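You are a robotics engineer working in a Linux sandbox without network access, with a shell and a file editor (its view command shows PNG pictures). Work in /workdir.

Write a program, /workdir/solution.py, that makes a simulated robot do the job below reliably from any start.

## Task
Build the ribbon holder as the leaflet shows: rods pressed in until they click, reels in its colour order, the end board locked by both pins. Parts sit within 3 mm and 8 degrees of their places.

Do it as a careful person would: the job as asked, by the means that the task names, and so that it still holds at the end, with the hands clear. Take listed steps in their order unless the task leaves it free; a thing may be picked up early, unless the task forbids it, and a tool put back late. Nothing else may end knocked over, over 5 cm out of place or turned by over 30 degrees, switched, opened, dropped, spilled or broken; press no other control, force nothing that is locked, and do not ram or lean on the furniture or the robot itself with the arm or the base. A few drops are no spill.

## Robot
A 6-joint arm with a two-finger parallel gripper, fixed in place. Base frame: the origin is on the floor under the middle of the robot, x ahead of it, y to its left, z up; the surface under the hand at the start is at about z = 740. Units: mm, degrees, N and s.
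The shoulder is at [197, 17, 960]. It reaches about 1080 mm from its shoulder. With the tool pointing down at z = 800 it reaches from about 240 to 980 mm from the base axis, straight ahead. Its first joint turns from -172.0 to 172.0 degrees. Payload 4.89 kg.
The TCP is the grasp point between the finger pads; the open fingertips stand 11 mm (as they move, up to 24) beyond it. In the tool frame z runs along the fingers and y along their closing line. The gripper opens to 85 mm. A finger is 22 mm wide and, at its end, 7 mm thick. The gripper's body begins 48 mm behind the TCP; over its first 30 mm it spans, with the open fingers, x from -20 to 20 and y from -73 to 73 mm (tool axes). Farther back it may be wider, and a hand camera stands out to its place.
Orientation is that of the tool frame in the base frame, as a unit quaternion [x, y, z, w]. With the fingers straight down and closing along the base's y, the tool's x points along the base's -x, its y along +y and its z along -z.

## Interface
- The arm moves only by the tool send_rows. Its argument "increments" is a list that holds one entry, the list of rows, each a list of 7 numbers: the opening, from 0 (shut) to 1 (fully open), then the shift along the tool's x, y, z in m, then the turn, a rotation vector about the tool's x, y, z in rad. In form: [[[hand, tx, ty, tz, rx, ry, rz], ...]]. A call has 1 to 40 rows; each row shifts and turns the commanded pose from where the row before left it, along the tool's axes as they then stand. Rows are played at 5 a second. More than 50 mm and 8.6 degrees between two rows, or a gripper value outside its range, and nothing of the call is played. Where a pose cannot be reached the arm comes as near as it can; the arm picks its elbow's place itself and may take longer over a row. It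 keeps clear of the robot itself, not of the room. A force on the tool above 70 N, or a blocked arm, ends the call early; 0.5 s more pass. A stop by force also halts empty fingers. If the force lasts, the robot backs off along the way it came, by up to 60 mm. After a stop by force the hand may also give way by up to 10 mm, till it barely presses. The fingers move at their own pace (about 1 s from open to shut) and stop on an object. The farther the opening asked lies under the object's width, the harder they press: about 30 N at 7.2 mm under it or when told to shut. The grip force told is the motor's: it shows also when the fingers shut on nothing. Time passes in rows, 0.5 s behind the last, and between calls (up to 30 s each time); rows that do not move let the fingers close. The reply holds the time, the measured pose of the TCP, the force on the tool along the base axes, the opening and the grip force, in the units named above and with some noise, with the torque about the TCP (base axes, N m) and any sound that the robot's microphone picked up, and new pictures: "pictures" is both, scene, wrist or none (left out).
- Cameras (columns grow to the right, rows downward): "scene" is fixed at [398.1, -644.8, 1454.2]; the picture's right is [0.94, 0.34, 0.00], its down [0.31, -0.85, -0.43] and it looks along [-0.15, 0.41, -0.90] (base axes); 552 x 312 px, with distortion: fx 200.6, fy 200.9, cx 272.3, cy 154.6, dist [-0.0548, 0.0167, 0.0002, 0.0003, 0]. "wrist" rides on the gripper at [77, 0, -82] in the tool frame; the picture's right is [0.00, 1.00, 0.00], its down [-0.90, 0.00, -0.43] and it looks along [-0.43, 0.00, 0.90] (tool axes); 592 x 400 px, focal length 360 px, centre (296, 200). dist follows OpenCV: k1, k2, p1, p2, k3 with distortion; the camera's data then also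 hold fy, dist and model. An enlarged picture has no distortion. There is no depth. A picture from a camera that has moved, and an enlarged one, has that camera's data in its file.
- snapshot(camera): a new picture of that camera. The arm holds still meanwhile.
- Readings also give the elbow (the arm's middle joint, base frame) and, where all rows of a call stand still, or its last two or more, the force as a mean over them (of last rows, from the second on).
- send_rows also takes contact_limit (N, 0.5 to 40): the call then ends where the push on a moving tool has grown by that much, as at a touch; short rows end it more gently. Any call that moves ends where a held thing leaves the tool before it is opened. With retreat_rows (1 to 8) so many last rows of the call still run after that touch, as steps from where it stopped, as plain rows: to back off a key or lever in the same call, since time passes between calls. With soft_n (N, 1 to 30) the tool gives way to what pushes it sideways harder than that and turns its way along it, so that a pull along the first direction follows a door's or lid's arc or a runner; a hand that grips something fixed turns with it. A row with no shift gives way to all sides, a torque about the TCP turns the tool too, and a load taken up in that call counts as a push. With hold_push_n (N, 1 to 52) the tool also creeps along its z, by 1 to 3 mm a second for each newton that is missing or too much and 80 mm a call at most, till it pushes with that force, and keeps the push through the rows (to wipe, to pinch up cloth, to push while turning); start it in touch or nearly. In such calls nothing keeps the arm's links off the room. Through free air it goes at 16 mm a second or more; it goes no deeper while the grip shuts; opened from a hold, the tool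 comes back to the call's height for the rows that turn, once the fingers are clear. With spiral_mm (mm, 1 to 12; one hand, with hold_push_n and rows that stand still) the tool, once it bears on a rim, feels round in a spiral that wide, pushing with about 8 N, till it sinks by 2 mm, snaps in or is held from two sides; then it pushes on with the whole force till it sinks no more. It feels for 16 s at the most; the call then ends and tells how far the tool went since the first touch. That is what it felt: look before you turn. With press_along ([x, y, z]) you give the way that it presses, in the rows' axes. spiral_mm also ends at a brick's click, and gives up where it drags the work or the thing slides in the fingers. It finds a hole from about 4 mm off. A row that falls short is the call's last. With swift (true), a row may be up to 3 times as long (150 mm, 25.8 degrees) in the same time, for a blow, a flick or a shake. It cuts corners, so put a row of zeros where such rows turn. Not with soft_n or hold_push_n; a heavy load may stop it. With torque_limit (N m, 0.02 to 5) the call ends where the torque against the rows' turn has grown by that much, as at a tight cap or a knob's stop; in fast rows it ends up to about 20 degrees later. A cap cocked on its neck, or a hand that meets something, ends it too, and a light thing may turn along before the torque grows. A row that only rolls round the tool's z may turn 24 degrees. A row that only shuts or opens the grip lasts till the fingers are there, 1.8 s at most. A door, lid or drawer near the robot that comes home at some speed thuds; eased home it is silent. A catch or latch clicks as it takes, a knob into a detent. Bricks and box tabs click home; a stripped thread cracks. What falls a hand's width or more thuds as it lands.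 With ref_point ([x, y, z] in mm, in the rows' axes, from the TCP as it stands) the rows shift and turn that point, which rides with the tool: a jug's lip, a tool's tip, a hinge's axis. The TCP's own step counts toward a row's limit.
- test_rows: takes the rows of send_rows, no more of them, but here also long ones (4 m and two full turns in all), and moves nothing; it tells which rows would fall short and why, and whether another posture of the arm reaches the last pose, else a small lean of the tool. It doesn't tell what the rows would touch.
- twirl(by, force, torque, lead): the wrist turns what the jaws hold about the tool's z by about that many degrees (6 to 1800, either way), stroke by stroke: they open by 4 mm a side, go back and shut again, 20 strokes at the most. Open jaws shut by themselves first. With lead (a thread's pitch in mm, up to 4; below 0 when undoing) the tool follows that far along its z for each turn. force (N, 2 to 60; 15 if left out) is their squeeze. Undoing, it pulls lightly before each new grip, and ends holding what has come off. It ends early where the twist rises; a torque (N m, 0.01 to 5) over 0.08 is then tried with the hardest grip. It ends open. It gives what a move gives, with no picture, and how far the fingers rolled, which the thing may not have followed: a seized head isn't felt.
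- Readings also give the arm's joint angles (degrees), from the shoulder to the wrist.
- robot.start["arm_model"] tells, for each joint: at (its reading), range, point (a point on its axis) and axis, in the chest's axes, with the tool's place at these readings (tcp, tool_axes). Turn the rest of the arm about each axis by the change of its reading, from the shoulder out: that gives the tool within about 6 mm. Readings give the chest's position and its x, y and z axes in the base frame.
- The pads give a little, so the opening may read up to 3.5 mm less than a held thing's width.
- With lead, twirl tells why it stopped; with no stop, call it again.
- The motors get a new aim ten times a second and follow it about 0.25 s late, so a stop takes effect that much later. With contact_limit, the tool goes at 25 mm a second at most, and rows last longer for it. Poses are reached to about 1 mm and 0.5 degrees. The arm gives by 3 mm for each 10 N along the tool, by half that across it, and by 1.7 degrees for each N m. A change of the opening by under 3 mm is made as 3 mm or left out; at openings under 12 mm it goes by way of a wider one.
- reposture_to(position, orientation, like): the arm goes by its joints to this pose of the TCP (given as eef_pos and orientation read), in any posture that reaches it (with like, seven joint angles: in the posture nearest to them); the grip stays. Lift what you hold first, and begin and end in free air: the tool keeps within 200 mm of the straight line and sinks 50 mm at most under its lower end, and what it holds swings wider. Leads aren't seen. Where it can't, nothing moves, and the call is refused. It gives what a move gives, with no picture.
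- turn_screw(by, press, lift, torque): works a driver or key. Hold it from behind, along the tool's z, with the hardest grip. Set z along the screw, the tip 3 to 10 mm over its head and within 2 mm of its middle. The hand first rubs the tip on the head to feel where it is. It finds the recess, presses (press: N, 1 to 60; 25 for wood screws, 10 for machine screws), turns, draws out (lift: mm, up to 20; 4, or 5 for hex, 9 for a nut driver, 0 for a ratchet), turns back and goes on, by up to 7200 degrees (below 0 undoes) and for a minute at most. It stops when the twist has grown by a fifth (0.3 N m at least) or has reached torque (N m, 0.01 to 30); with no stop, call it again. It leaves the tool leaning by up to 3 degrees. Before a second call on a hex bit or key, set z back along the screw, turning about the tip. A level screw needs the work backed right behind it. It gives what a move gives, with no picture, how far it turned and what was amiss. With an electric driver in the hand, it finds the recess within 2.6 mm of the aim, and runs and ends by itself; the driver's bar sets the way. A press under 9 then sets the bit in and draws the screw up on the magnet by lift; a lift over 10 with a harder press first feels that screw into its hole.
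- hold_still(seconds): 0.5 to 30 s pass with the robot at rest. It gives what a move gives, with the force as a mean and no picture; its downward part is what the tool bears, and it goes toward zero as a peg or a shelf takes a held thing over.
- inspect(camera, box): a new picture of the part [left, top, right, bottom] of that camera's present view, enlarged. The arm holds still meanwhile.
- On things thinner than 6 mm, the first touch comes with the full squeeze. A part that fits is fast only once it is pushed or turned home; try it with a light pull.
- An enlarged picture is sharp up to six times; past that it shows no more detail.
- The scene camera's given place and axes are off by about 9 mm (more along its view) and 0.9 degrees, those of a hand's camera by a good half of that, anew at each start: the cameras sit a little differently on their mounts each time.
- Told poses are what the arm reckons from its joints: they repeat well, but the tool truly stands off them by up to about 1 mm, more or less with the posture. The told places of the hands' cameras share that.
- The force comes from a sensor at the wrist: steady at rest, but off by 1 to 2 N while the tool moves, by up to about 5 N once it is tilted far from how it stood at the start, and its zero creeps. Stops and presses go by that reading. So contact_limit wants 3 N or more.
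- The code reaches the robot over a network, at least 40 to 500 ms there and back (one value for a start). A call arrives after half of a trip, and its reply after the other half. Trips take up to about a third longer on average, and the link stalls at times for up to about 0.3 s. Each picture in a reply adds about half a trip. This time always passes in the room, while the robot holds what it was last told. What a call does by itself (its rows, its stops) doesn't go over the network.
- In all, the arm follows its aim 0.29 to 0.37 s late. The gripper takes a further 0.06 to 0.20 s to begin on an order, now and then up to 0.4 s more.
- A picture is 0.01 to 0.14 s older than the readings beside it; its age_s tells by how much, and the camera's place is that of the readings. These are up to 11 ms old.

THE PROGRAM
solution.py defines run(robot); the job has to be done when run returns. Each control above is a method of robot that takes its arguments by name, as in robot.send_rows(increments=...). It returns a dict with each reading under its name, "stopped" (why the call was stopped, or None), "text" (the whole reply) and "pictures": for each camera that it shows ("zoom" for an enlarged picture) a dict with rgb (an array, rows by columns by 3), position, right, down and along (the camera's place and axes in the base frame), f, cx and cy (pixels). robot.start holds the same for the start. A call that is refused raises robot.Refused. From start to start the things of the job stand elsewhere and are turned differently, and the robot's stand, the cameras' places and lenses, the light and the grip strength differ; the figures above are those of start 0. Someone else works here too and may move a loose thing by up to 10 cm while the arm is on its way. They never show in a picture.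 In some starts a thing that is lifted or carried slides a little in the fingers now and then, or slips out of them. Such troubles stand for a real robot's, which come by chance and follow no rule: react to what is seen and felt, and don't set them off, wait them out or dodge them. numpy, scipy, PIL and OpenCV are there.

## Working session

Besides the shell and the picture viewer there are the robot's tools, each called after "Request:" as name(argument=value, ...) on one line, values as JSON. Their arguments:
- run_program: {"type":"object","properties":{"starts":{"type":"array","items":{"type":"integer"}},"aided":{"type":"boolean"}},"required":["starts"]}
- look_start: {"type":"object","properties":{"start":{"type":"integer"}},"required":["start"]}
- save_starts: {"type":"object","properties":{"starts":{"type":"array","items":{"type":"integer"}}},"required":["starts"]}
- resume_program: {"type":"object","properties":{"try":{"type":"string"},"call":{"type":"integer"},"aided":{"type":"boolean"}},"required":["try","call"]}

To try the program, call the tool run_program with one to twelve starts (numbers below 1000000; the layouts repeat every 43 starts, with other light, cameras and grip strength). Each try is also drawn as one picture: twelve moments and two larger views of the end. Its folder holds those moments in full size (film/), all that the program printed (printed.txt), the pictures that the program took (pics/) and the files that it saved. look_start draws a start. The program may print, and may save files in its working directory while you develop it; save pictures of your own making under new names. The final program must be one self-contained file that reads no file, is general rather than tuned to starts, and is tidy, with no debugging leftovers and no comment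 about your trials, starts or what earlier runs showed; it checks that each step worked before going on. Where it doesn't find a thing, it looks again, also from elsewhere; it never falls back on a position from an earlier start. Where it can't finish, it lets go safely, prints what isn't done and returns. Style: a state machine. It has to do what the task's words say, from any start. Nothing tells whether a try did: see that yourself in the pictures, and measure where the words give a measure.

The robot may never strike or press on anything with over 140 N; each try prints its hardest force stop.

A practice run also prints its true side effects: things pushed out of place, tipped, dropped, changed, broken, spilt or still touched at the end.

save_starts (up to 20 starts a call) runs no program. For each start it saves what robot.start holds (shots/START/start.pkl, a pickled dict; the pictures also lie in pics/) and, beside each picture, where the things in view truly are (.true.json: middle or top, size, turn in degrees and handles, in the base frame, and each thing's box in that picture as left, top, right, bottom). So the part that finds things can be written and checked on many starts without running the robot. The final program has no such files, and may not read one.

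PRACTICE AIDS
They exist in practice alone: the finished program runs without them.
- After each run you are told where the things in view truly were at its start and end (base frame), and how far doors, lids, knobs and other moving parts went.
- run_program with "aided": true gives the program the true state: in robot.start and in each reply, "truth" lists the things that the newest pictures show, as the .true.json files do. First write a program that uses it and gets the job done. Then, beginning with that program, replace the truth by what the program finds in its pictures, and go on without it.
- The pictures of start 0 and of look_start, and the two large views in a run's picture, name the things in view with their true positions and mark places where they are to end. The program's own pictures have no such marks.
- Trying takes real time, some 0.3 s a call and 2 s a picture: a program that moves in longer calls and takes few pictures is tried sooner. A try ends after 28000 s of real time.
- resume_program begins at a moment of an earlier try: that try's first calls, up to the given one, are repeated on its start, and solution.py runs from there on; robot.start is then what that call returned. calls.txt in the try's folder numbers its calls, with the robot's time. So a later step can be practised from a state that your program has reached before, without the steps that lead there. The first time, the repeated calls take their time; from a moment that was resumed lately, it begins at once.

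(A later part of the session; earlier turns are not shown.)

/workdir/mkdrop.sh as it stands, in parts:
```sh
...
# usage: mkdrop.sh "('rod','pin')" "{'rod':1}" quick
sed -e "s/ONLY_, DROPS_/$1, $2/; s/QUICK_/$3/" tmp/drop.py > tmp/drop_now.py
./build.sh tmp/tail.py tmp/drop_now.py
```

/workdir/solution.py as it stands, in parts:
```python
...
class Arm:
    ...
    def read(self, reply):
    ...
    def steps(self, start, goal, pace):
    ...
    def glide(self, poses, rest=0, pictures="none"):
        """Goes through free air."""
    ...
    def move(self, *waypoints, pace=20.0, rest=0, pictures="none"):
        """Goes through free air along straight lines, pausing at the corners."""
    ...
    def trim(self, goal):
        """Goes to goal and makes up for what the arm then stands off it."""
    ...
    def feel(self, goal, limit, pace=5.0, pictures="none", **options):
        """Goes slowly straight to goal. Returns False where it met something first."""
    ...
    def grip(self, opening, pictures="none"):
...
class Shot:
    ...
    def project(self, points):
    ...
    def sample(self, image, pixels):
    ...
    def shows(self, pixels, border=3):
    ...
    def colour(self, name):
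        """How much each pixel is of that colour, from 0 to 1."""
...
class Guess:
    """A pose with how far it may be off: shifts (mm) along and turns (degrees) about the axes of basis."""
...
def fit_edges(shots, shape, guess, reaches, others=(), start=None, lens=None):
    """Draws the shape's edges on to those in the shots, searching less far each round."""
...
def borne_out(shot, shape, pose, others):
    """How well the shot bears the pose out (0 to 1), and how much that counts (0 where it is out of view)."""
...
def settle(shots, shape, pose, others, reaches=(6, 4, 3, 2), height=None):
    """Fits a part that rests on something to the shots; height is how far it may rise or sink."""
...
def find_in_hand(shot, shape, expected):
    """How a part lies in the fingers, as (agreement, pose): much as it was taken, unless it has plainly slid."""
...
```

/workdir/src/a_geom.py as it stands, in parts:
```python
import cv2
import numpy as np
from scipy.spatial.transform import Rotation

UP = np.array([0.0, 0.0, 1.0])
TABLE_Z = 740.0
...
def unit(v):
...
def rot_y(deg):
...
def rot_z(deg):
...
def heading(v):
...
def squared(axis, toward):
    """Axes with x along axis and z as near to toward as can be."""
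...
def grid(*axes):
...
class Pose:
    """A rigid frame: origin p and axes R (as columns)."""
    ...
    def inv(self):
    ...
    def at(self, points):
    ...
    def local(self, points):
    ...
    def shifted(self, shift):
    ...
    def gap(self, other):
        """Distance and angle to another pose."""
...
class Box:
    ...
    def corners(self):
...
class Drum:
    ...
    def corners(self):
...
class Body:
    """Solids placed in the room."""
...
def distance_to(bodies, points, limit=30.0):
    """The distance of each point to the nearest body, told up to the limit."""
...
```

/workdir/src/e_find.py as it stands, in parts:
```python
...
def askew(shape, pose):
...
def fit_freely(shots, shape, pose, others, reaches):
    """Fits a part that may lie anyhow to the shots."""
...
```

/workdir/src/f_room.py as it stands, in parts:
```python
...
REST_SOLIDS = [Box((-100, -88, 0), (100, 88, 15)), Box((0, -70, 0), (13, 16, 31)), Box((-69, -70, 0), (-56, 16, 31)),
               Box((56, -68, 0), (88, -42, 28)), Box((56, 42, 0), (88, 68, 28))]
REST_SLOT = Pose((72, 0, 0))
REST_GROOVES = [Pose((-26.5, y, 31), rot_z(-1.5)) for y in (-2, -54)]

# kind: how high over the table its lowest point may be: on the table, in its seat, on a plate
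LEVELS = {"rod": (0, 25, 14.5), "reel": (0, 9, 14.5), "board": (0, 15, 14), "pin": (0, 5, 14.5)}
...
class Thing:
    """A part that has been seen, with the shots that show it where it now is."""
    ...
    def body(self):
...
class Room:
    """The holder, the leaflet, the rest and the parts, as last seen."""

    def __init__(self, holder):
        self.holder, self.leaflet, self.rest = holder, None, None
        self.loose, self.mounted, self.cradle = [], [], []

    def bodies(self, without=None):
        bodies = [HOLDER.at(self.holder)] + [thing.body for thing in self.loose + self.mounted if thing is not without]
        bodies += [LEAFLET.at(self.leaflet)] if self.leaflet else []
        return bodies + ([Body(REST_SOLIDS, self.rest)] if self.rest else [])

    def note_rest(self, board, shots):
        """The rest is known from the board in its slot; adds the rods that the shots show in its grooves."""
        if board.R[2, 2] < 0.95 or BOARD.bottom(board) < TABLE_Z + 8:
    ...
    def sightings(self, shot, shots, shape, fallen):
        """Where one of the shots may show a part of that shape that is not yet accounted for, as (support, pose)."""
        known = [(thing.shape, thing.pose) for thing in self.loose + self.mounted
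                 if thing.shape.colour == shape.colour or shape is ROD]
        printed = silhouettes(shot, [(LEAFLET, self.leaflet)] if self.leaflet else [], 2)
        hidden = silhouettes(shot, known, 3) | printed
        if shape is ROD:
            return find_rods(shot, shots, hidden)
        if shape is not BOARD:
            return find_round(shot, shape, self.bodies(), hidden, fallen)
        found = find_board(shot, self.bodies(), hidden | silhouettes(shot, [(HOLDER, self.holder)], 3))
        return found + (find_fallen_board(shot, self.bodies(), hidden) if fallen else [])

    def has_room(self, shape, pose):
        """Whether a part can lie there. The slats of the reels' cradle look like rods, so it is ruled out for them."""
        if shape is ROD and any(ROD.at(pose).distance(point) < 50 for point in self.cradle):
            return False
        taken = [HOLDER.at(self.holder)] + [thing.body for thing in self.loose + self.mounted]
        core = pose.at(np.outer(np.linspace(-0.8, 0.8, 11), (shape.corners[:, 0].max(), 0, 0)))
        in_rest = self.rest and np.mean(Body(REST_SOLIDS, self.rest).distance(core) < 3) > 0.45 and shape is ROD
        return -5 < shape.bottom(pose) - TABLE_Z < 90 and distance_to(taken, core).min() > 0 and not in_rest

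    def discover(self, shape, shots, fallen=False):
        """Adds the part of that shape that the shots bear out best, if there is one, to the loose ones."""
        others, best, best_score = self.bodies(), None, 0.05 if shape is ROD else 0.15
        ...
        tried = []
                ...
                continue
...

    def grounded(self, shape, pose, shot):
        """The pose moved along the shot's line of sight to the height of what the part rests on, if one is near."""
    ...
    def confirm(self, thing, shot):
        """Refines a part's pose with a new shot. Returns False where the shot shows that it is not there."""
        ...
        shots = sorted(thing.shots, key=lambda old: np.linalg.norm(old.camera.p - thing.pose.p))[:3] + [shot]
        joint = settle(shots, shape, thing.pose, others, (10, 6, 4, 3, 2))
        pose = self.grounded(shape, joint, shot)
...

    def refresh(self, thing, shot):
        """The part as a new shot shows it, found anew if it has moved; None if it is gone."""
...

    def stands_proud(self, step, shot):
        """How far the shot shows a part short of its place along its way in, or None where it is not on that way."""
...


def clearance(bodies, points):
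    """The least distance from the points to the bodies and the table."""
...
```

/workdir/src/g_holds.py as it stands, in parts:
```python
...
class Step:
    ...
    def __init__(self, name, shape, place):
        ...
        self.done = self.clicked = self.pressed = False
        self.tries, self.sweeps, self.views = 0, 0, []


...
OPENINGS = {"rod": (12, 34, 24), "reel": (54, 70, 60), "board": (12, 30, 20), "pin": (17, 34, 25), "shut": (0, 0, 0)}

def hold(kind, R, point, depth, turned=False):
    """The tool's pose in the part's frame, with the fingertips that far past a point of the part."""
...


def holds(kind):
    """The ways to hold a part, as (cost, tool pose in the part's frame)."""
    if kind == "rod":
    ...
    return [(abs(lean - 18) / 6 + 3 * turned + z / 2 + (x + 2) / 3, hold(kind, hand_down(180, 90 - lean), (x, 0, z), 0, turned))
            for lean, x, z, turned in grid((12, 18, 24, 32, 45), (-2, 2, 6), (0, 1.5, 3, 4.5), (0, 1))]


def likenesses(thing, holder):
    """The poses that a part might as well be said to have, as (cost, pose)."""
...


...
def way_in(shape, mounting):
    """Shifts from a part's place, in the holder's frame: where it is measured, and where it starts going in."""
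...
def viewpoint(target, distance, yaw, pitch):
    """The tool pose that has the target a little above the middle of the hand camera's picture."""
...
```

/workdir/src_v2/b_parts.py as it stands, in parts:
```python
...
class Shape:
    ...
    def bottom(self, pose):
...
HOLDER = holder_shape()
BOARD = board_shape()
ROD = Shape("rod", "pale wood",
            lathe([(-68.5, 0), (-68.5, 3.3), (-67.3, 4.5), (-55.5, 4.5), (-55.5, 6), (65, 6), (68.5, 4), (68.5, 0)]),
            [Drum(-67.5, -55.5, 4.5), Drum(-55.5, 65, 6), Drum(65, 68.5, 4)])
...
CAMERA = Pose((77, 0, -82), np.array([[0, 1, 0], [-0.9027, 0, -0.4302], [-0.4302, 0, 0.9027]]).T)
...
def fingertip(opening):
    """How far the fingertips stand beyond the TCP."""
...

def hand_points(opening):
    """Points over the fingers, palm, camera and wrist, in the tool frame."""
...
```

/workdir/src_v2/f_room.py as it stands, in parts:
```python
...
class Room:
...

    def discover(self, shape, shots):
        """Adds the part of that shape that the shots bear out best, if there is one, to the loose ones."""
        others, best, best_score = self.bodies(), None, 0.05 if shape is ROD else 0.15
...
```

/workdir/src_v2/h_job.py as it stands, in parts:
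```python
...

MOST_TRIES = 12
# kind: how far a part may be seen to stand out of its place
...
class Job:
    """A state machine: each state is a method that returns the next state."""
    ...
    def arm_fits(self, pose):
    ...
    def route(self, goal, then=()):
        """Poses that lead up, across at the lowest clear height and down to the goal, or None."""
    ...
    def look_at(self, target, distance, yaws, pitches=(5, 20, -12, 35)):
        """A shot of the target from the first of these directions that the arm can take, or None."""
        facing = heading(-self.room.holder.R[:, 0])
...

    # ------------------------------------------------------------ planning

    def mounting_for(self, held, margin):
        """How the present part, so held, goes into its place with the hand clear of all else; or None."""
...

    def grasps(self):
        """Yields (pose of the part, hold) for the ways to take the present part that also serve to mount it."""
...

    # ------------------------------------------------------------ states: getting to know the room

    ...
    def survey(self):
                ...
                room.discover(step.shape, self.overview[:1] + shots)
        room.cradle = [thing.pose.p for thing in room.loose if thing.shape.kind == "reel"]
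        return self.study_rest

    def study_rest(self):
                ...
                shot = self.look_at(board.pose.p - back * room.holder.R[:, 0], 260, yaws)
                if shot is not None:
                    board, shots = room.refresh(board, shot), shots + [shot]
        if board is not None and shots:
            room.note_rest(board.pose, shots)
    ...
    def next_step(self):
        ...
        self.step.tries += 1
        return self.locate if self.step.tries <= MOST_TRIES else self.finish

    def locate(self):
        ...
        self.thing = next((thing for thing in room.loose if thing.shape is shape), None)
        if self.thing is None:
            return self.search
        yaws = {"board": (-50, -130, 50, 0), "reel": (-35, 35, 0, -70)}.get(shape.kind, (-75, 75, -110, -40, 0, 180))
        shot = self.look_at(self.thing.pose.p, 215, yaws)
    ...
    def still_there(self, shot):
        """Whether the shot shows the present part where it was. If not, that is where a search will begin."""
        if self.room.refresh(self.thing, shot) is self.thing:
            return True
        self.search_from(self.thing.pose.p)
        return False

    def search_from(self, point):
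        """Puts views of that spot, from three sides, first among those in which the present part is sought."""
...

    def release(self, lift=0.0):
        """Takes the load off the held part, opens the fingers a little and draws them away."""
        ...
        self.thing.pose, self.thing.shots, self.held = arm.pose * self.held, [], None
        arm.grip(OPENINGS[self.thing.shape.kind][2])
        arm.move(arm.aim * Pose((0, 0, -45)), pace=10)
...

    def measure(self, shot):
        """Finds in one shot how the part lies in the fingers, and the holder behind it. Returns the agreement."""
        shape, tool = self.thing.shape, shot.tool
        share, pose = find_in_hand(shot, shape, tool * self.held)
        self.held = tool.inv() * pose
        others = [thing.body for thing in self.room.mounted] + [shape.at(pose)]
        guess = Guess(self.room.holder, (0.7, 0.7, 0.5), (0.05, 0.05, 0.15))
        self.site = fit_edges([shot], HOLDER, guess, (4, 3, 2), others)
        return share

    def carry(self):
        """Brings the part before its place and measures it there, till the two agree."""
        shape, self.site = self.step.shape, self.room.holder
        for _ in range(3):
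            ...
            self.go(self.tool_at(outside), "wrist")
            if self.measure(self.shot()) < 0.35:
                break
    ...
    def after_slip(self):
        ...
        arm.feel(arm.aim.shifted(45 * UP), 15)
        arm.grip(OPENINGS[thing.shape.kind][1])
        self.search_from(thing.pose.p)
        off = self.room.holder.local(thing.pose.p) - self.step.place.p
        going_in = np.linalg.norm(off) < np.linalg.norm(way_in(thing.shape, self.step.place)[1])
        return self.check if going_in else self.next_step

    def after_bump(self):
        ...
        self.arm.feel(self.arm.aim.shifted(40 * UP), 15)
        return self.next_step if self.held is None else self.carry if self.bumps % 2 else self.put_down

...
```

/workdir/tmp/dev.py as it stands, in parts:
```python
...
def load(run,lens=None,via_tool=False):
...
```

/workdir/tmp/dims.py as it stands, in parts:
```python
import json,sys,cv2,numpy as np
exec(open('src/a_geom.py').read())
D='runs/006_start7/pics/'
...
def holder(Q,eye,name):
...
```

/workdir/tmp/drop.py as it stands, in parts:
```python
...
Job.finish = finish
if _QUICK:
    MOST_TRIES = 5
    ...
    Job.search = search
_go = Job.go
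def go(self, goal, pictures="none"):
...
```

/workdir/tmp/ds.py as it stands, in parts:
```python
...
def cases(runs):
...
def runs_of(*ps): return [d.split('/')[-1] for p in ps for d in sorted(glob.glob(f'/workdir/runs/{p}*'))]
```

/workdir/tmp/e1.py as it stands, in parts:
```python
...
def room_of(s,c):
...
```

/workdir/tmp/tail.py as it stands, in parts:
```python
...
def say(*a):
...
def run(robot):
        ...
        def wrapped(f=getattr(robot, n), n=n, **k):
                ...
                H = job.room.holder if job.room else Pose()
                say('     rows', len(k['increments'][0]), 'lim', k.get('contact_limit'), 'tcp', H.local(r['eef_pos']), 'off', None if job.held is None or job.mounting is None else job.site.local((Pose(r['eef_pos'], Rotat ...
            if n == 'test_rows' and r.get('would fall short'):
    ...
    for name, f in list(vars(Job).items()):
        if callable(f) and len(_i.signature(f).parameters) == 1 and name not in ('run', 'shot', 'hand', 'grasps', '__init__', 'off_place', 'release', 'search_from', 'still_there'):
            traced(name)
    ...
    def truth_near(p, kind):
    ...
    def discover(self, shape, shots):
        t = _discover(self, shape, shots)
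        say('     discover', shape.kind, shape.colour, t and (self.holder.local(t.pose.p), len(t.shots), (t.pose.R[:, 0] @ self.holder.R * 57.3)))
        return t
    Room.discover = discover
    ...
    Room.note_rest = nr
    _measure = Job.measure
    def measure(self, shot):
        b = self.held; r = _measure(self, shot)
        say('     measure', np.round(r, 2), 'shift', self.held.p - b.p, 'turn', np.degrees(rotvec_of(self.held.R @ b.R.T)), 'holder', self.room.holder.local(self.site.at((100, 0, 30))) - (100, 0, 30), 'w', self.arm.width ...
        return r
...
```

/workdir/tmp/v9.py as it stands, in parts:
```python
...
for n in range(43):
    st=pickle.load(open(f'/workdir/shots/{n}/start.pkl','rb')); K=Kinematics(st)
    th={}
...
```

View /workdir/tmp/plan.png

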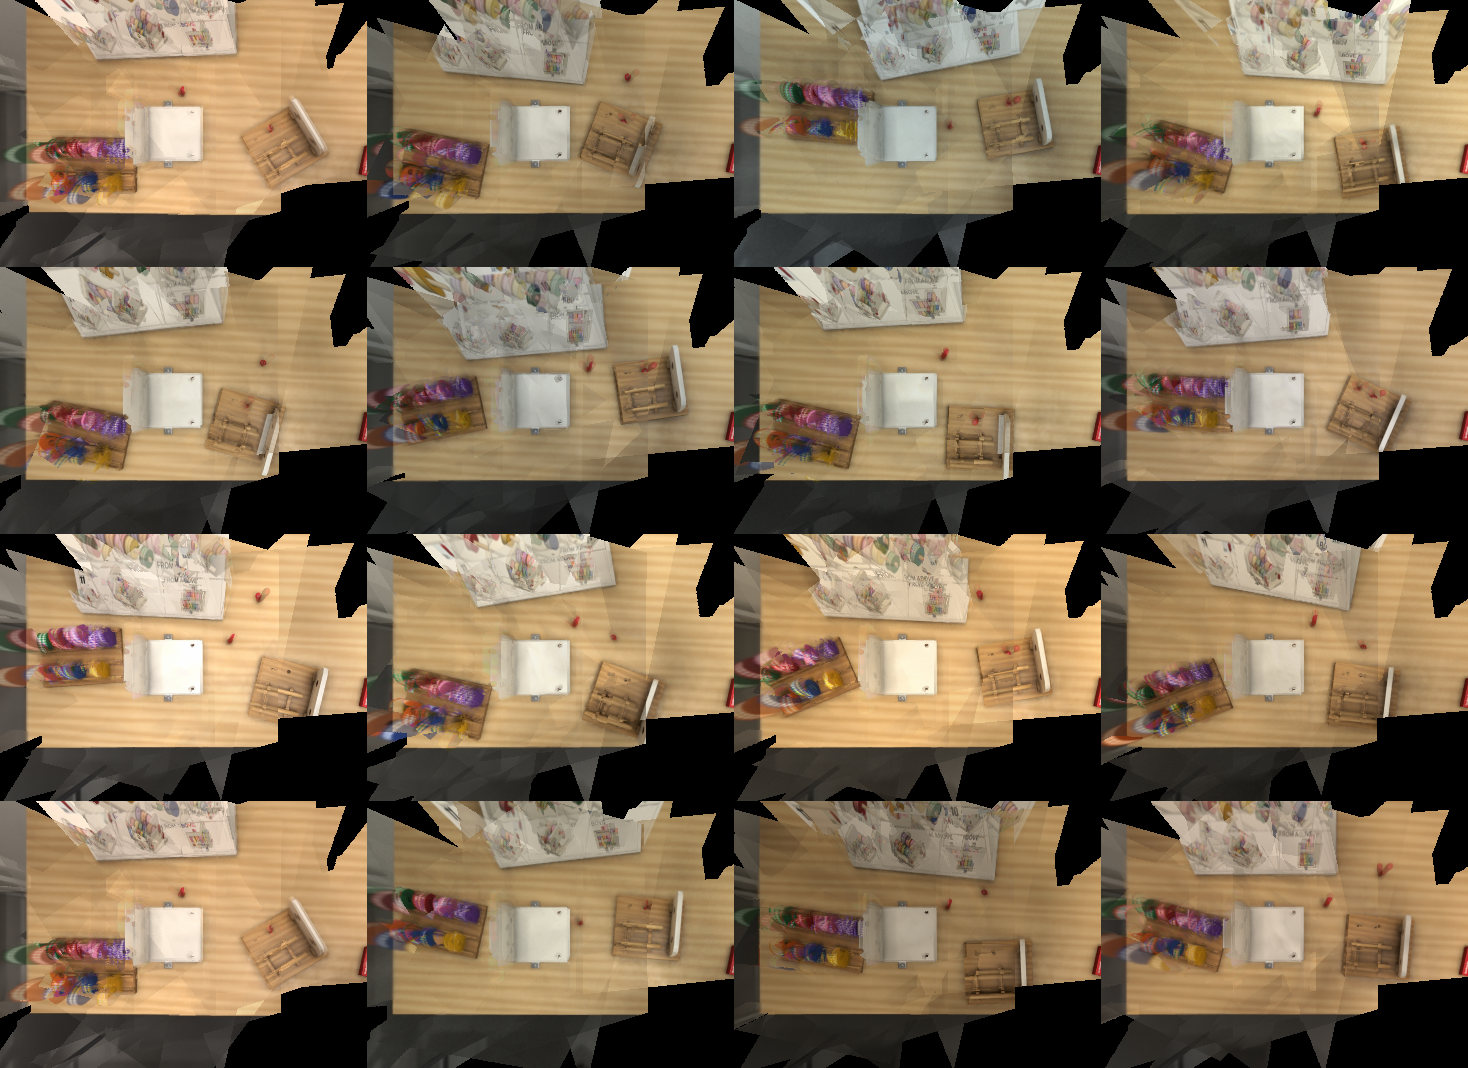

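```bash
cd /workdir && cp -r src src_v3 && python3 - <<'E'
import re
def sub(f,a,b,cnt=1):
    s=open(f).read(); assert s.count(a)>=1,(f,a); open(f,'w').write(s.replace(a,b,cnt))
def between(f,a,b,new):
    s=open(f).read(); i=s.index(a); j=s.index(b,i); open(f,'w').write(s[:i]+new+s[j:])

sub('src/a_geom.py','import cv2\n','from functools import lru_cache\n\nimport cv2\n')
sub('src/b_parts.py','def hand_points(opening):','@lru_cache(maxsize=64)\ndef hand_points(opening):')

f='src/f_room.py'
sub(f,'''REST_GROOVES = [Pose((-26.5, y, 31), rot_z(-1.5)) for y in (-2, -54)]
''','''REST_GROOVES = [Pose((-26.5, y, 31), rot_z(-1.5)) for y in (-2, -54)]
CRADLE_SOLIDS = [Box((-120, -80, 0), (120, 80, 14))]
''')
sub(f,'''    """The holder, the leaflet, the rest and the parts, as last seen."""

    def __init__(self, holder):
        self.holder, self.leaflet, self.rest = holder, None, None
        self.loose, self.mounted, self.cradle = [], [], []
''','''    """The holder, the leaflet, the rest, the cradle and the parts, as last seen."""

    def __init__(self, holder):
        self.holder, self.leaflet, self.rest, self.cradle = holder, None, None, None
        self.loose, self.mounted = [], []
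        self.cells = self.bare = None
''')
sub(f,'''        return bodies + ([Body(REST_SOLIDS, self.rest)] if self.rest else [])
''','''        bodies += [Body(CRADLE_SOLIDS, self.cradle)] if self.cradle else []
        return bodies + ([Body(REST_SOLIDS, self.rest)] if self.rest else [])

    def note_table(self, shots):
        """Notes which cells of a plan of the table some shot shows to be bare wood."""
        self.cells = self.holder.at(grid(np.arange(-400, 600, 10), np.arange(-300, 400, 10), [0]))
        views = [(shot, shot.project(self.cells)) for shot in shots]
        self.bare = np.any([(shot.sample(shot.colour("wood"), pixels) > 0.5) & shot.shows(pixels) for shot, pixels in views], 0)

    def free_spots(self, point):
        """Places on the table with room round them, apart from each other; those near the point come first."""
        free = self.bare & (distance_to(self.bodies(), self.cells + 8 * UP) > 5)
        space = 10 * distance_transform_edt(np.pad(free.reshape(100, -1), 1))[1:-1, 1:-1].ravel()
        spots = [point * (1, 1, 0) + TABLE_Z * UP]
        for k in np.argsort(np.linalg.norm(self.cells - point, axis=1) / 10 - np.minimum(space, 120)):
            if space[k] > 60 and np.linalg.norm(spots - self.cells[k], axis=1).min() > 70:
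                spots.append(self.cells[k])
        return spots[1:]

    def note_cradle(self):
        """The cradle is known from the reels that lie in it."""
        poses = [thing.pose for thing in self.loose if thing.shape.kind == "reel"]
        if len(poses) > 3:
            along = sum(pose.R[:, 0] * np.sign(pose.R[:, 0] @ self.holder.R[:, 0]) for pose in poses)
            self.cradle = Pose((*np.mean([pose.p[:2] for pose in poses], 0), TABLE_Z), rot_z(heading(along)))
''')
sub(f,'''        if shape is ROD and any(ROD.at(pose).distance(point) < 50 for point in self.cradle):''','''        if shape is ROD and self.cradle and Body(CRADLE_SOLIDS, self.cradle).distance(pose.p) < 30:''')
between(f,'        joint = settle(shots, shape, thing.pose, others, (10, 6, 4, 3, 2))','        if shape is ROD:\n            pose = align','''        if askew(shape, thing.pose):
            joint = pose = fit_freely(shots, shape, thing.pose, others, (10, 6, 4, 3, 2))
        else:
            joint = settle(shots, shape, thing.pose, others, (10, 6, 4, 3, 2))
            pose = self.grounded(shape, joint, shot)
            plain = borne_out(shot, shape, pose, others)[1] == 1
            pose = settle([shot] if plain else shots[-2:], shape, pose, others, (5, 3, 2), 0.2)
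''')
between(f,'    def refresh(self','    def stands_proud','')
sub('src/a_geom.py','from scipy.spatial','from scipy.ndimage import distance_transform_edt\nfrom scipy.spatial')

f='src/g_holds.py'
sub(f,'''        self.tries, self.sweeps, self.views = 0, 0, []
''','''        self.tries, self.lead, self.views = 0, None, None
        self.searched, self.failed = [], []

    def follow(self, point):
        """Takes the point as where to look for the part next, unless it was twice sought there. Returns whether it did."""
        if sum(np.linalg.norm((point - spot)[:2]) < 45 for spot in self.searched) < 2:
            self.lead = point
        return self.lead is not None
''')
sub(f,'''def hold(kind, R''','''class Grasp:
    """A way to take a part: the tool's pose in the part's frame, the openings, and whether it serves to mount it."""

    def __init__(self, tool, on, wide, off, mounts):
        self.tool, self.on, self.wide, self.off, self.mounts = tool, on, wide, off, mounts


def hold(kind, R''')
sub(f,'"""The ways to hold a part, as','"""The ways to hold a part for mounting it, as')
sub(f,'grid((12, 18, 24, 32, 45), ','grid((12, 18, 24, 32, 45, 55), ')
sub(f,'''def likenesses(''','''def pinch_places(shape):
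    """Where a part can be pinched just to shift it, as (point, closing line, width) in its frame."""
    x, y, z = np.eye(3)
    if shape is BOARD:
        return ([(along * y, z, 72) for along in (0, -18, 18, -36, 36)]
                + [(point, x, 12) for point in grid([0], (-66, -18, 18, 66), (-26, 0, 22))])
    if shape.kind == "reel":
        width = 2 * shape.corners[:, 0].max()
        return [(0 * x, y, 54), (8 * x, y, 54), (0 * x, x, width), (14 * z, x, width)]
    return [(along * x, y, 12) for along in (0, -18, 18, -36, 36, 54)] if shape is ROD else [(3 * x, y, 17), (12 * x, y, 17)]


def pinches(shape, pose):
    """The ways to pinch a part that lies at that pose, as (cost, tool pose in the part's frame, width)."""
    found = []
    for point, closing, width in pinch_places(shape):
        for side, lean, depth in grid((1, -1), (0, 22, -22, 45, -45), (12, 8, 5)):
            if abs(pose.R[2] @ closing) < 0.45:
                plumb = squared(side * closing, -pose.R[2]) @ rot_z(-90)
                R = plumb @ rot_y(lean)
                tip = point + (depth - 11 * abs(np.sin(np.radians(lean)))) * plumb[:, 2]
                tool = Pose(tip - fingertip(width) * R[:, 2], R)
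                ranks = [rank for rank, _ in restings(shape, tool.inv())]
                cost = np.linalg.norm(point) / 12 + abs(lean) / 22 + (12 - depth) / 4
                found += [(cost + 8 * min(ranks), tool, width)] if ranks else []
    return found


def restings(shape, held):
    """The axes with which a part, so held, can be set on the table, as (rank, axes); low ranks are easier to take anew."""
    x, y, z = np.eye(3)
    closing, fingers = held.R[1:]
    side = unit(fingers * (0, 1, 1))
    downs = {"rod": [(0, side)], "pin": [(0, -x), (0.2, side)], "reel": [(0, side), (0.2, x), (0.2, -x)],
             "board": [(0, -z), (1, y), (1, -y), (2, x), (2, -x), (2, z)]}[shape.kind]
    return [(rank, squared(-UP, x) @ squared(down, closing).T) for rank, down in downs
            if down @ fingers > 0.66 and abs(down @ closing) < 0.45]


def rise(tool, height):
    """The tool's pose that much higher, along a line between its pads."""
    return tool.shifted(height * unit(UP - tool.R[2, 1] * tool.R[:, 1]))


def likenesses(''')

f='src/h_job.py'
sub(f,'MOST_TRIES = 12','MOST_TRIES = 24')
between(f,'        """A shot of the target from the first','    # ------------------------------------------------------------ planning','''        """A shot of the target from the first of these directions that is open and that the arm can take, or None."""
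        facing, bodies = heading(-self.room.holder.R[:, 0]), self.room.bodies()

        def blocked(goal):
            return distance_to(bodies, target + np.outer(np.arange(38, 160, 4), unit(goal.at(CAMERA.p) - target))).min() < 0

        for goal in sorted((viewpoint(target, distance, facing + yaw, pitch) for yaw, pitch in grid(yaws, pitches)), key=blocked):
            poses = self.route(goal) if clearance(bodies, goal.at(self.hand())) > 25 else None
            if poses is not None:
                self.arm.glide(poses, 1, "wrist")
                return self.shot()
        return None

''')
between(f,'    def grasps(self):','    # ------------------------------------------------------------ states: getting','''    def has_access(self, pose, grasp, bodies, margin):
        """Whether the hand can come down to the present part and shut on it, in a way that has not failed before."""
        tool = pose * grasp.tool
        if tool.R[2, 2] > -0.66 or abs(tool.R[2, 1]) > 0.45:
            return False
        if any(np.all(np.less(tool.gap(other), (8, 9))) for other in self.step.failed):
            return False
        spread = np.concatenate([rise(tool, height).at(hand_points(grasp.wide)) for height in (0, 12, 28, 48)])
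        swept = np.r_[tool.at(hand_points(grasp.on)), spread]
        return (swept[:, 2].min() > TABLE_Z + 0.8 and distance_to(bodies, swept).min() > margin
                and self.thing.body.distance(spread).min() > 0)

    def grasps(self):
        """Yields (pose of the part, grasp): first those that serve to mount the present part, then those that shift it."""
        shape, bodies = self.thing.shape, self.room.bodies(self.thing)
        poses, ways = likenesses(self.thing, self.room.holder), holds(shape.kind)
        on, wide, off = OPENINGS[shape.kind]
        options = sorted(((a + b, pose, tool) for a, pose in poses for b, tool in ways), key=lambda option: option[0])
        for opening, margin, tight in ((wide, 4.0, 1.2), (on + 9, 1.0, 0.3)):
            mountable = {}
            for _, pose, tool in options:
                grasp = Grasp(tool, on, opening, off, True)
                if mountable.get(tool, True) and self.has_access(pose, grasp, bodies, margin):
                    mountable[tool] = mountable.get(tool) or self.mounting_for(tool.inv(), tight) is not None
                    if mountable[tool] and self.arm_fits(pose * tool):
                        yield pose, grasp
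        options = sorted(((a / 3 + b, pose, tool, width) for a, pose in poses for b, tool, width in pinches(shape, pose)),
                         key=lambda option: option[0])
        for spare, margin in ((13, 2.0), (8, 0.5), (8, -2.5)):
            for _, pose, tool, width in options:
                grasp = Grasp(tool, width, width + spare, width + 10, False)
                if self.has_access(pose, grasp, bodies, margin) and self.arm_fits(pose * tool):
                    yield pose, grasp

    def places(self):
        """Yields poses on bare table at which the held part can be set down with the hand clear."""
        shape, bodies, points = self.thing.shape, self.room.bodies(), hand_points(self.grasp.off)
        spots = self.room.free_spots(self.thing.pose.p)[:6]
        for _, axes in restings(shape, self.held):
            turns = sorted((rot_z(yaw) @ axes for yaw in range(0, 360, 45)), key=lambda R: -np.trace(R.T @ self.arm.pose.R @ self.held.R))
            for spot, R in ((spot, R) for spot in spots for R in turns):
                place = Pose(spot - shape.bottom(Pose(R=R)) * UP, R)
                hand = (place * self.held.inv()).at(points)
                if distance_to(bodies, np.r_[hand, place.at(shape.extremes)]).min() > 12 and hand[:, 2].min() > TABLE_Z - 1.5:
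                    yield place

''')
sub(f,'''        room.cradle = [thing.pose.p for thing in room.loose if thing.shape.kind == "reel"]
''','''        room.note_cradle()
        room.note_table(self.overview + shots)
''')
sub(f,'''                if shot is not None:
                    board, shots = room.refresh(board, shot), shots + [shot]
''','''                shots += [shot] * (shot is not None)
                if shot is not None and not room.confirm(board, shot):
                    room.loose.remove(board)
                    board = room.discover(BOARD, shots)
''')
sub(f,'''        return self.locate if self.step.tries <= MOST_TRIES else self.finish
''','''        if self.step.tries > MOST_TRIES:
            return self.finish
        return self.locate if self.step.lead is None else self.search
''')
sub(f,'''        if self.thing is None:
            return self.search
''','''        if self.thing is None:
            return self.sweep
''')
between(f,'''        if self.room.refresh(self.thing, shot) is self.thing:''','    def release(self','''        if self.room.confirm(self.thing, shot):
            return True
        self.room.loose.remove(self.thing)
        self.step.follow(self.thing.pose.p)
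        return False

    def search(self):
        """Looks from three sides at where the part may lie, and once more if the views only half show it."""
        room, step = self.room, self.step
        spot, step.lead = np.array([*step.lead[:2], TABLE_Z + 20]), None
        step.searched.append(spot)
        shots = [self.look_at(spot, 320, yaws) for yaws in ((-20, 0, -45), (-100, -75, -130, -160), (60, 30, 90, 130, 175))]
        thing = room.discover(step.shape, [shot for shot in shots if shot], fallen=True)
        if thing is not None and (len(thing.shots) < 2 or np.linalg.norm((thing.pose.p - spot)[:2]) > 120):
            if step.follow(thing.pose.p):
                room.loose.remove(thing)
        return self.next_step

    def sweep(self):
        """Looks over the whole table, from two sides, for a sign of the part."""
        room, step = self.room, self.step
        if step.views is None:
            likely = step.searched[0] if step.searched else room.holder.at((-200 if step.shape.kind == "reel" else 330, -20, 20))
            spots = sorted(room.holder.at(grid((-330, -140, 50, 250, 450), (-130, 130), [20])), key=lambda spot: np.linalg.norm(spot - likely))
            step.views = [(spot, yaw) for yaw in (-20, -110) for spot in spots]
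        while step.views:
            spot, yaw = step.views.pop(0)
            shot = self.look_at(spot, 360, yaw + np.array([0, -40, 40, -90, 90, 180]))
            sightings = room.sightings(shot, [shot], step.shape, True) if shot else []
            for share, pose in sorted(sightings, key=lambda found: -found[0]):
                if share > 0.4 and room.has_room(step.shape, pose) and step.follow(pose.p):
                    return self.next_step
        return self.finish

    def approach(self):
        """Goes to just above the part and looks again, till the hand stands right."""
        arm, thing = self.arm, self.thing
        refused = []
        for pose, grasp in self.grasps():
            tool, arm.opening = pose * grasp.tool, grasp.wide
            if len(refused) < 40 and all(tool.gap(other)[1] > 11 for other in refused):
                poses = self.route(rise(tool, 48), arm.steps(rise(tool, 48), tool, 8))
                if poses is not None:
                    break
                refused.append(tool)
        else:
            return self.finish
        thing.pose, self.grasp = pose, grasp
        for _ in range(3):
            arm.glide(poses, 1, "wrist")
            if not self.still_there(self.shot()):
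                break
            above = rise(thing.pose * grasp.tool, 48)
            distance, angle = above.gap(arm.pose)
            if distance < 5 and angle < 20:
                return self.take
            if distance > 25 or angle > 20:
                return self.next_step
            poses = arm.steps(arm.aim, above, 10)
        self.step.failed.append(tool)
        return self.next_step

    def take(self):
        arm, step, thing, grasp = self.arm, self.step, self.thing, self.grasp
        tool = thing.pose * grasp.tool
        arm.move(rise(tool, 42))
        if arm.feel(tool, 5) or arm.pose.gap(tool)[0] < 2.5:
            arm.grip(0)
            if abs(arm.width - grasp.on) < 3.5:
                self.room.loose.remove(thing)
                self.held, arm.held_width = grasp.tool.inv().shifted(arm.pose.local(tool.p) * (1, 0, 1)), arm.width
                self.jams, step.searched, step.views = 0, [], None
                if arm.feel(rise(arm.aim, 22), 20):
                    return self.carry if grasp.mounts else self.put_down
                arm.move(tool)
                self.held = None
                self.room.loose.insert(0, thing)
            arm.grip(grasp.wide)
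        step.failed.append(tool)
        arm.move(rise(arm.pose, 42))
        return self.next_step

    def put_down(self):
        """Sets the held part down on bare table, to take it anew."""
        arm, thing = self.arm, self.thing
        for place in self.places():
            poses = self.route((place * self.held.inv()).shifted(50 * UP))
            if poses is not None:
                arm.glide(poses, 1, "wrist")
                self.measure(self.shot())
                tool = place * self.held.inv()
                arm.trim(tool.shifted(20 * UP))
                arm.feel(tool.shifted(-8 * UP), 4, 1.5)
                self.release(0.5)
                thing.pose, thing.trust, self.step.failed = place, 2.0, []
                self.room.loose.insert(0, thing)
                return self.next_step
        return self.finish

''')
sub(f,'''        arm.grip(OPENINGS[self.thing.shape.kind][2])''','''        arm.grip(self.grasp.off)''')
between(f,'    def measure(self, shot):','    def carry(self):','''    def measure(self, shot):
        """Finds in one shot how the part lies in the fingers, and the holder behind it. Returns whether it could."""
        shape, tool = self.thing.shape, shot.tool
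        share, pose = find_in_hand(shot, shape, tool * self.held)
        if share < 0.35:
            return False
        self.held = tool.inv() * pose
        others = [thing.body for thing in self.room.mounted] + [shape.at(pose)]
        guess = Guess(self.room.holder, (0.7, 0.7, 0.5), (0.05, 0.05, 0.15))
        self.site = fit_edges([shot], HOLDER, guess, (4, 3, 2), others)
        return True

''')
sub(f,'if self.measure(self.shot()) < 0.35:','if not self.measure(self.shot()):')
sub(f,'''            self.search_from(self.thing.pose.p)
            return self.next_step
        self.proud''','''            step.follow(self.thing.pose.p)
            return self.next_step
        self.proud''')
sub(f,'''        arm.grip(OPENINGS[thing.shape.kind][1])
        self.search_from(thing.pose.p)
        off = self.room.holder.local(thing.pose.p) - self.step.place.p
        going_in = np.linalg.norm(off) < np.linalg.norm(way_in(thing.shape, self.step.place)[1])
        return self.check if going_in else self.next_step
''','''        arm.grip(self.grasp.wide)
        off = self.room.holder.local(thing.pose.p) - self.step.place.p
        if np.linalg.norm(off) < np.linalg.norm(way_in(thing.shape, self.step.place)[1]):
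            return self.check
        self.step.follow(thing.pose.p)
        return self.next_step
''')
sub(f,'''        return self.next_step if self.held is None else self.carry if self.bumps % 2 else self.put_down''','''        if self.held is None:
            return self.next_step
        return self.carry if self.bumps % 2 and self.grasp.mounts else self.put_down''')

# dev tail
f='tmp/tail.py'
sub(f,"'release', 'search_from', 'still_there')","'release', 'places', 'still_there')")
sub(f,"def discover(self, shape, shots):\n        t = _discover(self, shape, shots)","def discover(self, shape, shots, fallen=False):\n        t = _discover(self, shape, shots, fallen)")
sub(f,"(t.pose.R[:, 0] @ self.holder.R * 57.3)))\n        return t","(t.pose.R[:, 0] @ self.holder.R * 57.3)), truth_near(t.pose.p, shape.kind) if t and fallen else '')\n        return t")
sub(f,"b = self.held; r = _measure(self, shot)\n        say('     measure', np.round(r, 2),","b = self.held; r = _measure(self, shot)\n        say('     measure', np.round(now['share'], 2),")
sub(f,"    _measure = Job.measure\n","""    _fih = globals()['find_in_hand']
    def fih(*a):
        r = _fih(*a); now['share'] = r[0]; return r
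    globals()['find_in_hand'] = fih
    _take = Job.take
    def take(self):
        g = self.grasp; t = self.thing.pose * g.tool
        say('     grasp', 'mounts' if g.mounts else 'NOTE pinch', g.on, g.wide, 'tcp', self.room.holder.local(t.p), 'z', t.R[:, 2] @ self.room.holder.R * 10, 'y', t.R[:, 1] @ self.room.holder.R * 10)
        return _take(self)
    Job.take = take
    _measure = Job.measure
""")
sub(f,"self.room.holder.local(self.site.at((100, 0, 30)))","self.room.holder.local((self.site or self.room.holder).at((100, 0, 30)))")
sub(f,"None if job.held is None or job.mounting is None else","None if job.held is None or job.mounting is None or job.site is None else")
f='tmp/drop.py'
between(f,'if _QUICK:','_go = Job.go','')
E
./build.sh && python3 -m pyflakes solution.py 2>/dev/null; awk 'length>130' solution.py | wc -l; cat tmp/e1.py
```

```text
6
exec(open('/workdir/tmp/ds.py').read())
kinds=sys.argv[1].split(',')
def room_of(s,c):
    room=Room(s.H)
    for sh,p,m in s.things: (room.mounted if m else room.loose).append(Thing(sh,p))
    ts={t['name']:t for x in c['all'][:12] for t in x.truth}
    if 'rod rest' in ts:
        t=ts['rod rest']; room.rest=Pose((*t['centre'][:2],740),rot_z(t['yaw']))
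    room.leaflet=find_leaflet(c['all'][:2]+c['all'][7:10],s.H)
    room.cradle=[p.p for sh,p,m in c['all'][11].things if sh.kind=='reel']
    return room
for run in runs_of(*sys.argv[2:]):
  for c in cases([run]):
    if c['shape'].kind not in kinds: continue
    shots=[s for s in c['shots'] if s.tag=='search'][:3]
    room=room_of(shots[0],c); t0=time.process_time()
    th=room.discover(c['shape'],shots,True)
    msg='None'
    if th:
        t=min(c['truth'],key=lambda t:np.linalg.norm(t['centre']-th.pose.p)) if c['truth'] else None
        k=2 if c['shape'] is BOARD else 0
        tilt=np.degrees(np.arccos(th.pose.R[2,k]))
        if t and c['shape'].kind in('reel','rod') and abs(180-tilt-t['tilt'])<abs(tilt-t['tilt']): tilt=180-tilt
        o=room.bodies(th)
        msg=f"err {t and th.pose.p-t['centre']} tilt {tilt:.0f}/{t and t['tilt']} shares {[tuple(np.round(borne_out(s,c['shape'],th.pose,o),2).tolist()) for s in shots]}"
    print(c['run'],c['step'],len(shots),f'{time.process_time()-t0:.1f}s',msg, '' if th else [(t['centre'],t['tilt']) for t in c['truth']],flush=True)
```

```bash
cd /workdir && python3 - <<'E'
def sub(f,a,b,cnt=1):
    s=open(f).read(); assert s.count(a)>=1,(f,a); open(f,'w').write(s.replace(a,b,cnt))
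def between(f,a,b,new):
    s=open(f).read(); i=s.index(a); j=s.index(b,i); open(f,'w').write(s[:i]+new+s[j:])
f='src/g_holds.py'
between(f,'def restings(','def rise(','''def restings(shape, held, width):
    """The ways to set a part, so held, on the table, as (rank, pose over a spot); low ranks are easier to take anew."""
    x, y, z = np.eye(3)
    closing, fingers = held.R[1:]
    side = unit(fingers * (0, 1, 1))
    downs = {"rod": [(0, side)], "pin": [(0, -x), (0.2, side)], "reel": [(0, side), (0.2, x), (0.2, -x)],
             "board": [(0, -z), (1, y), (1, -y), (2, x), (2, -x), (2, z)]}[shape.kind]
    found = []
    for rank, down in downs:
        if down @ fingers > 0.66 and abs(down @ closing) < 0.45:
            pose = Pose(R=squared(-UP, x) @ squared(down, closing).T)
            pose = pose.shifted(-shape.bottom(pose) * UP)
            found += [(rank, pose)] if (pose * held.inv()).at(hand_points(width))[:, 2].min() > -3.5 else []
    return found


''')
sub(f,'restings(shape, tool.inv())','restings(shape, tool.inv(), width)')
f='src/h_job.py'
between(f,'''        for _, axes in restings(shape, self.held):''','    # ------------------------------------------------------------ states: getting','''        for _, resting in restings(shape, self.held, self.grasp.on):
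            turned = [Pose(R=rot_z(yaw)) * resting for yaw in range(0, 360, 45)]
            turned.sort(key=lambda pose: pose.gap(self.arm.pose * self.held)[1])
            for place in (pose.shifted(spot) for spot in spots for pose in turned):
                if distance_to(bodies, np.r_[(place * self.held.inv()).at(points), place.at(shape.extremes)]).min() > 12:
                    yield place

''')
f='tmp/e1.py'
sub(f,"    room.cradle=[p.p for sh,p,m in c['all'][11].things if sh.kind=='reel']\n","    r2=Room(s.H); r2.loose=[Thing(sh,p) for sh,p,m in c['all'][11].things]; r2.note_cradle(); room.cradle=r2.cradle; room.note_table(c['all'][:10])\n")
E
cat > tmp/e3.py <<'E'
src_=open('/workdir/tmp/e1.py').read(); exec(src_[:src_.index('for run in runs_of')])
class Rb:
    class Refused(Exception): pass
    def __init__(s,n): s.start=pickle.load(open(f'/workdir/shots/{n}/start.pkl','rb'))
for run in runs_of(*sys.argv[2:]):
  for c in cases([run]):
    if c['shape'].kind not in kinds: continue
    shots=[s for s in c['shots'] if s.tag=='search'][:3]
    room=room_of(shots[0],c)
    th=room.discover(c['shape'],shots,True)
    if not th: print(run,c['step'],'not found'); continue
    job=Job(Rb(int(run.split('start')[1])%43)); job.room=room; job.thing=th; job.step=[s for s in job.steps if s.name==c['step']][0]
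    t0=time.process_time()
    r=next(job.grasps(),None)
    msg=f"{run} {c['step']} at {room.holder.local(th.pose.p)} up {th.pose.R[2]*10} {time.process_time()-t0:.1f}s"
    if r is None: print(msg,'NO GRASP',flush=True); continue
    pose,g=r; t=pose*g.tool; msg+=f" {'mount' if g.mounts else 'pinch'} {g.on:.0f}/{g.wide:.0f} z {t.R[:,2]@room.holder.R*10}"
    if not g.mounts:
        room.loose.remove(th); job.grasp=g; job.held=g.tool.inv(); job.arm.pose=t
        pl=next((p for p in job.places() if job.arm_fits(p*g.tool)),None)
        if pl is None: msg+=' NO PLACE'
        else:
            th.pose=pl; room.loose.append(th); r=next(job.grasps(),None)
            msg+=f" -> {room.holder.local(pl.p)} up {pl.R[2].round(1)} then {r and r[1].mounts}"
    print(msg,flush=True)
E
(OMP_NUM_THREADS=1 timeout 570 python3 tmp/e3.py board,pin,rod 024 023 > tmp/o1.txt 2>&1 &) ; OMP_NUM_THREADS=1 timeout 560 python3 tmp/e3.py reel 024 > tmp/o2.txt 2>&1; cat tmp/o1.txt tmp/o2.txt | cut -c1-200
```

```text
024_start10 end board at [264.5  48.9  15.5] up [ 9.9  0.8 -1. ] 0.1s pinch 72/85 z [-7.1  0.2 -7.1] -> [269.5 119.9  78. ] up [0. 1. 0.] then False
024_start28 end board at [183.5   3.   15.4] up [ 9.9 -0.3  1.6] 0.1s pinch 72/85 z [-2.3 -6.8 -7. ] -> [ 229.5 -149.6   78. ] up [ 0. -1.  0.] then True
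024_start28 far pin at [285.9  76.9  10. ] up [-0.   0.4 10. ] 0.7s NO GRASP
024_start29 near rod at [ 247.5 -143.2   22.6] up [-2.4  0.   9.7] 0.0s mount 12/34 z [ 2.4 -0.2 -9.7]
024_start29 end board at [271.1 -39.1  50.4] up [ 0. -0. 10.] 0.0s mount 12/30 z [ -0.   0. -10.]
024_start31 end board at [301.3 -19.1  21.3] up [10. -0.  0.] 0.4s pinch 72/85 z [-0.9 -3.6 -9.3] -> [420. 240.   6.] up [-1.  0.  0.] then False
024_start32 end board at [314.1  14.1  50.4] up [ 0.  0. 10.] 0.0s mount 12/30 z [ -0.  -0. -10.]
024_start33 near rod at [ 321.2 -105.1   31.3] up [-0.1 -0.  10. ] 0.0s mount 12/34 z [  0.1  -0.  -10. ]
024_start33 end board at [267.2 -18.9  50.9] up [-0. -0. 10.] 0.0s mount 12/30 z [ -0.   0. -10.]
024_start33 far pin at [327.3  92.   21. ] up [10.  0. -0.] 0.1s mount 17/34 z [-3.1  0.  -9.5]
024_start34 end board at [247.1  37.3  13.3] up [ 9.9  0.7 -0.9] 0.1s pinch 72/85 z [-5.2 -4.8 -7. ] -> [379.8 230.3  78. ] up [0. 1. 0.] then False
024_start38 end board at [243.6 -19.1  36.2] up [-0. -0. 10.] 0.0s mount 12/30 z [  0.   0. -10.]
024_start39 end board at [292.5 -18.7  62.9] up [0.1 3.6 9.3] 0.0s mount 12/30 z [ 3.5  1.  -9.3]
024_start39 far pin not found
024_start40 end board at [254.6  -3.1  17.1] up [9.8 0.6 2. ] 0.2s pinch 72/85 z [ 3.1 -6.5 -6.9] -> [299.9  99.8  78. ] up [ 0. -1.  0.] then True
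024_start40 far pin at [142.   60.5  30.6] up [ 0.1 -0.3 10. ] 1.5s pinch 17/30 z [-3.6  0.9 -9.3] -> [310.  170.    8.9] up [0. 0. 1.] then True
024_start40 near pin at [137.9  61.4  34.4] up [10.  -0.1 -0. ] 0.0s mount 17/34 z [-3.  -0.8 -9.5]
024_start41 near rod at [ 78.9 -28.5  20.3] up [-0. -0. 10.] 0.8s mount 12/21 z [  0.1   0.  -10. ]
024_start41 end board at [252.6 -33.5  49.2] up [-0.8  1.6  9.8] 0.0s mount 12/30 z [ 1.8 -0.  -9.8]
024_start41 far pin not found
023_start10 far rod at [379.5 -49.8  31.5] up [-0.  0. 10.] 0.0s mount 12/34 z [  0.1   0.  -10. ]
023_start28 far rod at [365.2  17.2  29.6] up [-0. -0. 10.] 0.0s mount 12/34 z [  0.1  -0.1 -10. ]
023_start28 near rod at [358.5 -35.1  28.2] up [ 0. -0. 10.] 0.0s mount 12/34 z [  0.1  -0.1 -10. ]
023_start29 far rod not found
023_start29 near rod at [ 320.1 -112.3   31.5] up [ 0.  0. 10.] 0.0s mount 12/34 z [  0.   0. -10.]
023_start31 far rod at [373.1 -76.4  23.4] up [ 0.  0. 10.] 0.0s mount 12/34 z [ -0.  -0. -10.]
023_start31 near rod not found
023_start34 far rod at [370.7 -46.1  21.8] up [-0. -0. 10.] 0.4s mount 12/21 z [  0.  -0. -10.]
023_start34 near rod not found
023_start35 far rod at [315.6  26.   35.2] up [-0.  0. 10.] 0.0s mount 12/34 z [  0.   0. -10.]
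023_start35 near rod at [100.6  28.7  35.1] up [ 0.  0. 10.] 2.0s pinch 12/25 z [-3.7  0.  -9.3] -> [-110. -140.    6.] up [0. 0. 1.] then True
023_start36 far rod at [354.4  27.   27.2] up [ 0. -0. 10.] 0.0s mount 12/34 z [ -0.  -0. -10.]
023_start36 near rod at [348.8 -25.2  29.7] up [-0.  0. 10.] 0.0s mount 12/34 z [  0.  -0. -10.]
023_start37 far rod at [ 310.  -132.1   33. ] up [-0.  0. 10.] 0.0s mount 12/34 z [  0.1   0.  -10. ]
023_start37 near rod not found
023_start37 near pin at [247.5 107.8  21.7] up [10.  0. -0.] 0.0s mount 17/34 z [-3.1  0.1 -9.5]
024_start10 orange reel at [-51.8 -43.2  31. ] up [9.8 2.1 0.6] 1.8s pinch 54/67 z [ 0.1  2.2 -9.8] -> [269.9 120.   17. ] up [1. 0. 0.] then True
024_start10 orange reel at [219.1  22.1  17.1] up [10. -0.  0.] 0.0s mount 54/70 z [-6.9  0.  -7.2]
024_start10 red reel at [-193.2  -46.5   35.7] up [ 0. -0. 10.] 0.0s mount 54/70 z [-3.7 -0.2 -9.3]
024_start28 purple reel at [242.3   9.   17.4] up [10.  -0.   0.1] 0.0s mount 54/70 z [-6.9  0.  -7.2]
024_start28 red reel at [-115.1   44.8   25.5] up [ 9.8 -0.8  2. ] 0.1s mount 54/70 z [-2.3  5.1 -8.3]
024_start28 red reel at [-114.3   39.7   27.9] up [ 9.7 -1.1  2.3] 0.0s mount 54/70 z [-0.4  7.1 -7. ]
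024_start29 orange reel at [-86.3 -19.3  32.6] up [ 9.9 -0.2 -1.5] 1.5s pinch 54/67 z [  0.5   0.2 -10. ] -> [-210.  200.   17.] up [1. 0. 0.] then True
024_start29 red reel at [ 13.  -32.6  40.3] up [ 0.1 -0.  10. ] 1.3s mount 54/63 z [-1.1  3.4 -9.3]
024_start30 purple reel at [218.6   5.3  15.3] up [10.  0.  0.] 0.0s mount 54/70 z [-7.  -0.  -7.2]
024_start30 orange reel at [253.1  31.   15.5] up [10.  -0.1  0.1] 0.0s mount 54/70 z [-6.9 -0.1 -7.2]
024_start30 red reel at [140.8 -39.9  40.5] up [ 0.  0. 10.] 0.0s mount 54/70 z [-3.6 -1.1 -9.3]
024_start30 yellow reel at [194.  -25.9  11.6] up [10.  -0.1  0.2] 0.0s mount 54/70 z [-7.  -0.2 -7.2]
024_start31 purple reel at [ -8.8  27.7 112.6] up [-0. -0. 10.] 0.0s mount 54/70 z [-3.7  0.6 -9.3]
024_start31 orange reel at [-192.6    5.8   57.4] up [ 6.9 -0.8  7.2] 1.5s pinch 54/67 z [-2.3  2.9 -9.3] -> [-240. -160.   17.] up [1. 0. 0.] then True
024_start31 red reel at [202.4 -23.1  12.3] up [10.  -0.3  0.2] 0.0s mount 54/70 z [-6.6 -1.6 -7.3]
024_start31 yellow reel at [ 78.  -34.7  25.8] up [10. -0. -0.] 0.6s mount 54/63 z [-6.9 -0.  -7.2]
024_start32 red reel at [-221.8  -33.    23. ] up [8.6 0.3 5.1] 0.2s mount 54/70 z [-6.1  2.  -7.7]
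024_start33 purple reel at [214.8  26.5  16.2] up [10.   0.1  0.1] 0.0s mount 54/70 z [-7.  -0.1 -7.2]
024_start33 orange reel at [-294.3 -135.7   35. ] up [ 0.  0. 10.] 0.0s mount 54/70 z [-3.7 -0.4 -9.3]
024_start33 red reel at [-260.6  -42.7   35.9] up [-0.  0. 10.] 0.0s mount 54/70 z [-3.7 -0.6 -9.3]
024_start33 yellow reel at [-162.5 -120.4   38. ] up [ 5.  -0.5  8.6] 0.0s mount 54/70 z [ 1.4  0.2 -9.9]
024_start34 purple reel at [-90.3 -32.2  34.8] up [6.7 1.3 7.3] 0.0s mount 54/70 z [ 3.5 -0.3 -9.4]
024_start34 orange reel at [-199.5 -105.8   32.5] up [ 9.8 -1.2  1.6] 6.8s pinch 54/62 z [ 4.   5.8 -7.1] -> [-260.1  120.1   27. ] up [ 0. -0. -1.] then True
024_start34 red reel at [185.  -30.2  12.3] up [10.  0.  0.] 0.0s mount 54/70 z [-6.9 -0.  -7.2]
024_start34 yellow reel at [219.  -27.2  12.2] up [10.  -0.1  0.3] 0.0s mount 54/70 z [-4.8  5.1 -7.1]
024_start38 purple reel at [238.   33.3  16.8] up [10.  -0.1  0.3] 0.0s mount 54/70 z [-4.7  5.1 -7.2]
024_start38 yellow reel at [-141.1  -11.6   37.7] up [6.5 2.2 7.3] 0.0s mount 54/70 z [  0.5  -0.2 -10. ]
024_start39 orange reel at [205.7  19.4  23.1] up [9.6 1.7 2.4] 0.0s mount 54/70 z [-5.7 -4.1 -7.1]
024_start39 red reel at [-193.8  -36.6   20.9] up [ 9.6 -2.6  1. ] 1.6s pinch 54/67 z [  0.    0.8 -10. ] -> [-250.   120.1   12.5] up [1. 0. 0.] then True
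024_start39 yellow reel at [-113.  -113.2   30.3] up [10. -0. -0.] 0.1s mount 54/70 z [-7.  -0.  -7.2]
024_start40 purple reel at [-108.2   -4.9   34.5] up [ 0.  0. 10.] 0.0s mount 54/70 z [-2.3  0.8 -9.7]
024_start40 orange reel at [-49.3 -40.4  17.3] up [10.  -0.1  0.1] 0.6s mount 54/63 z [ 6.7 -1.7 -7.2]
024_start40 yellow reel at [-188.3  -82.3   27. ] up [ 9.7 -2.   1. ] 1.3s pinch 54/67 z [-0.6 -2.1 -9.8] -> [-250.  -170.    12.5] up [1. 0. 0.] then True
024_start41 purple reel at [210.2  37.   16.8] up [10.  -0.   0.2] 0.0s mount 54/70 z [-6.9  0.1 -7.3]
024_start41 red reel at [97.7 -2.3 26.2] up [10. -0.  0.] 2.7s pinch 54/67 z [  0.   0. -10.] -> [440.   90.   12.5] up [1. 0. 0.] then True
```

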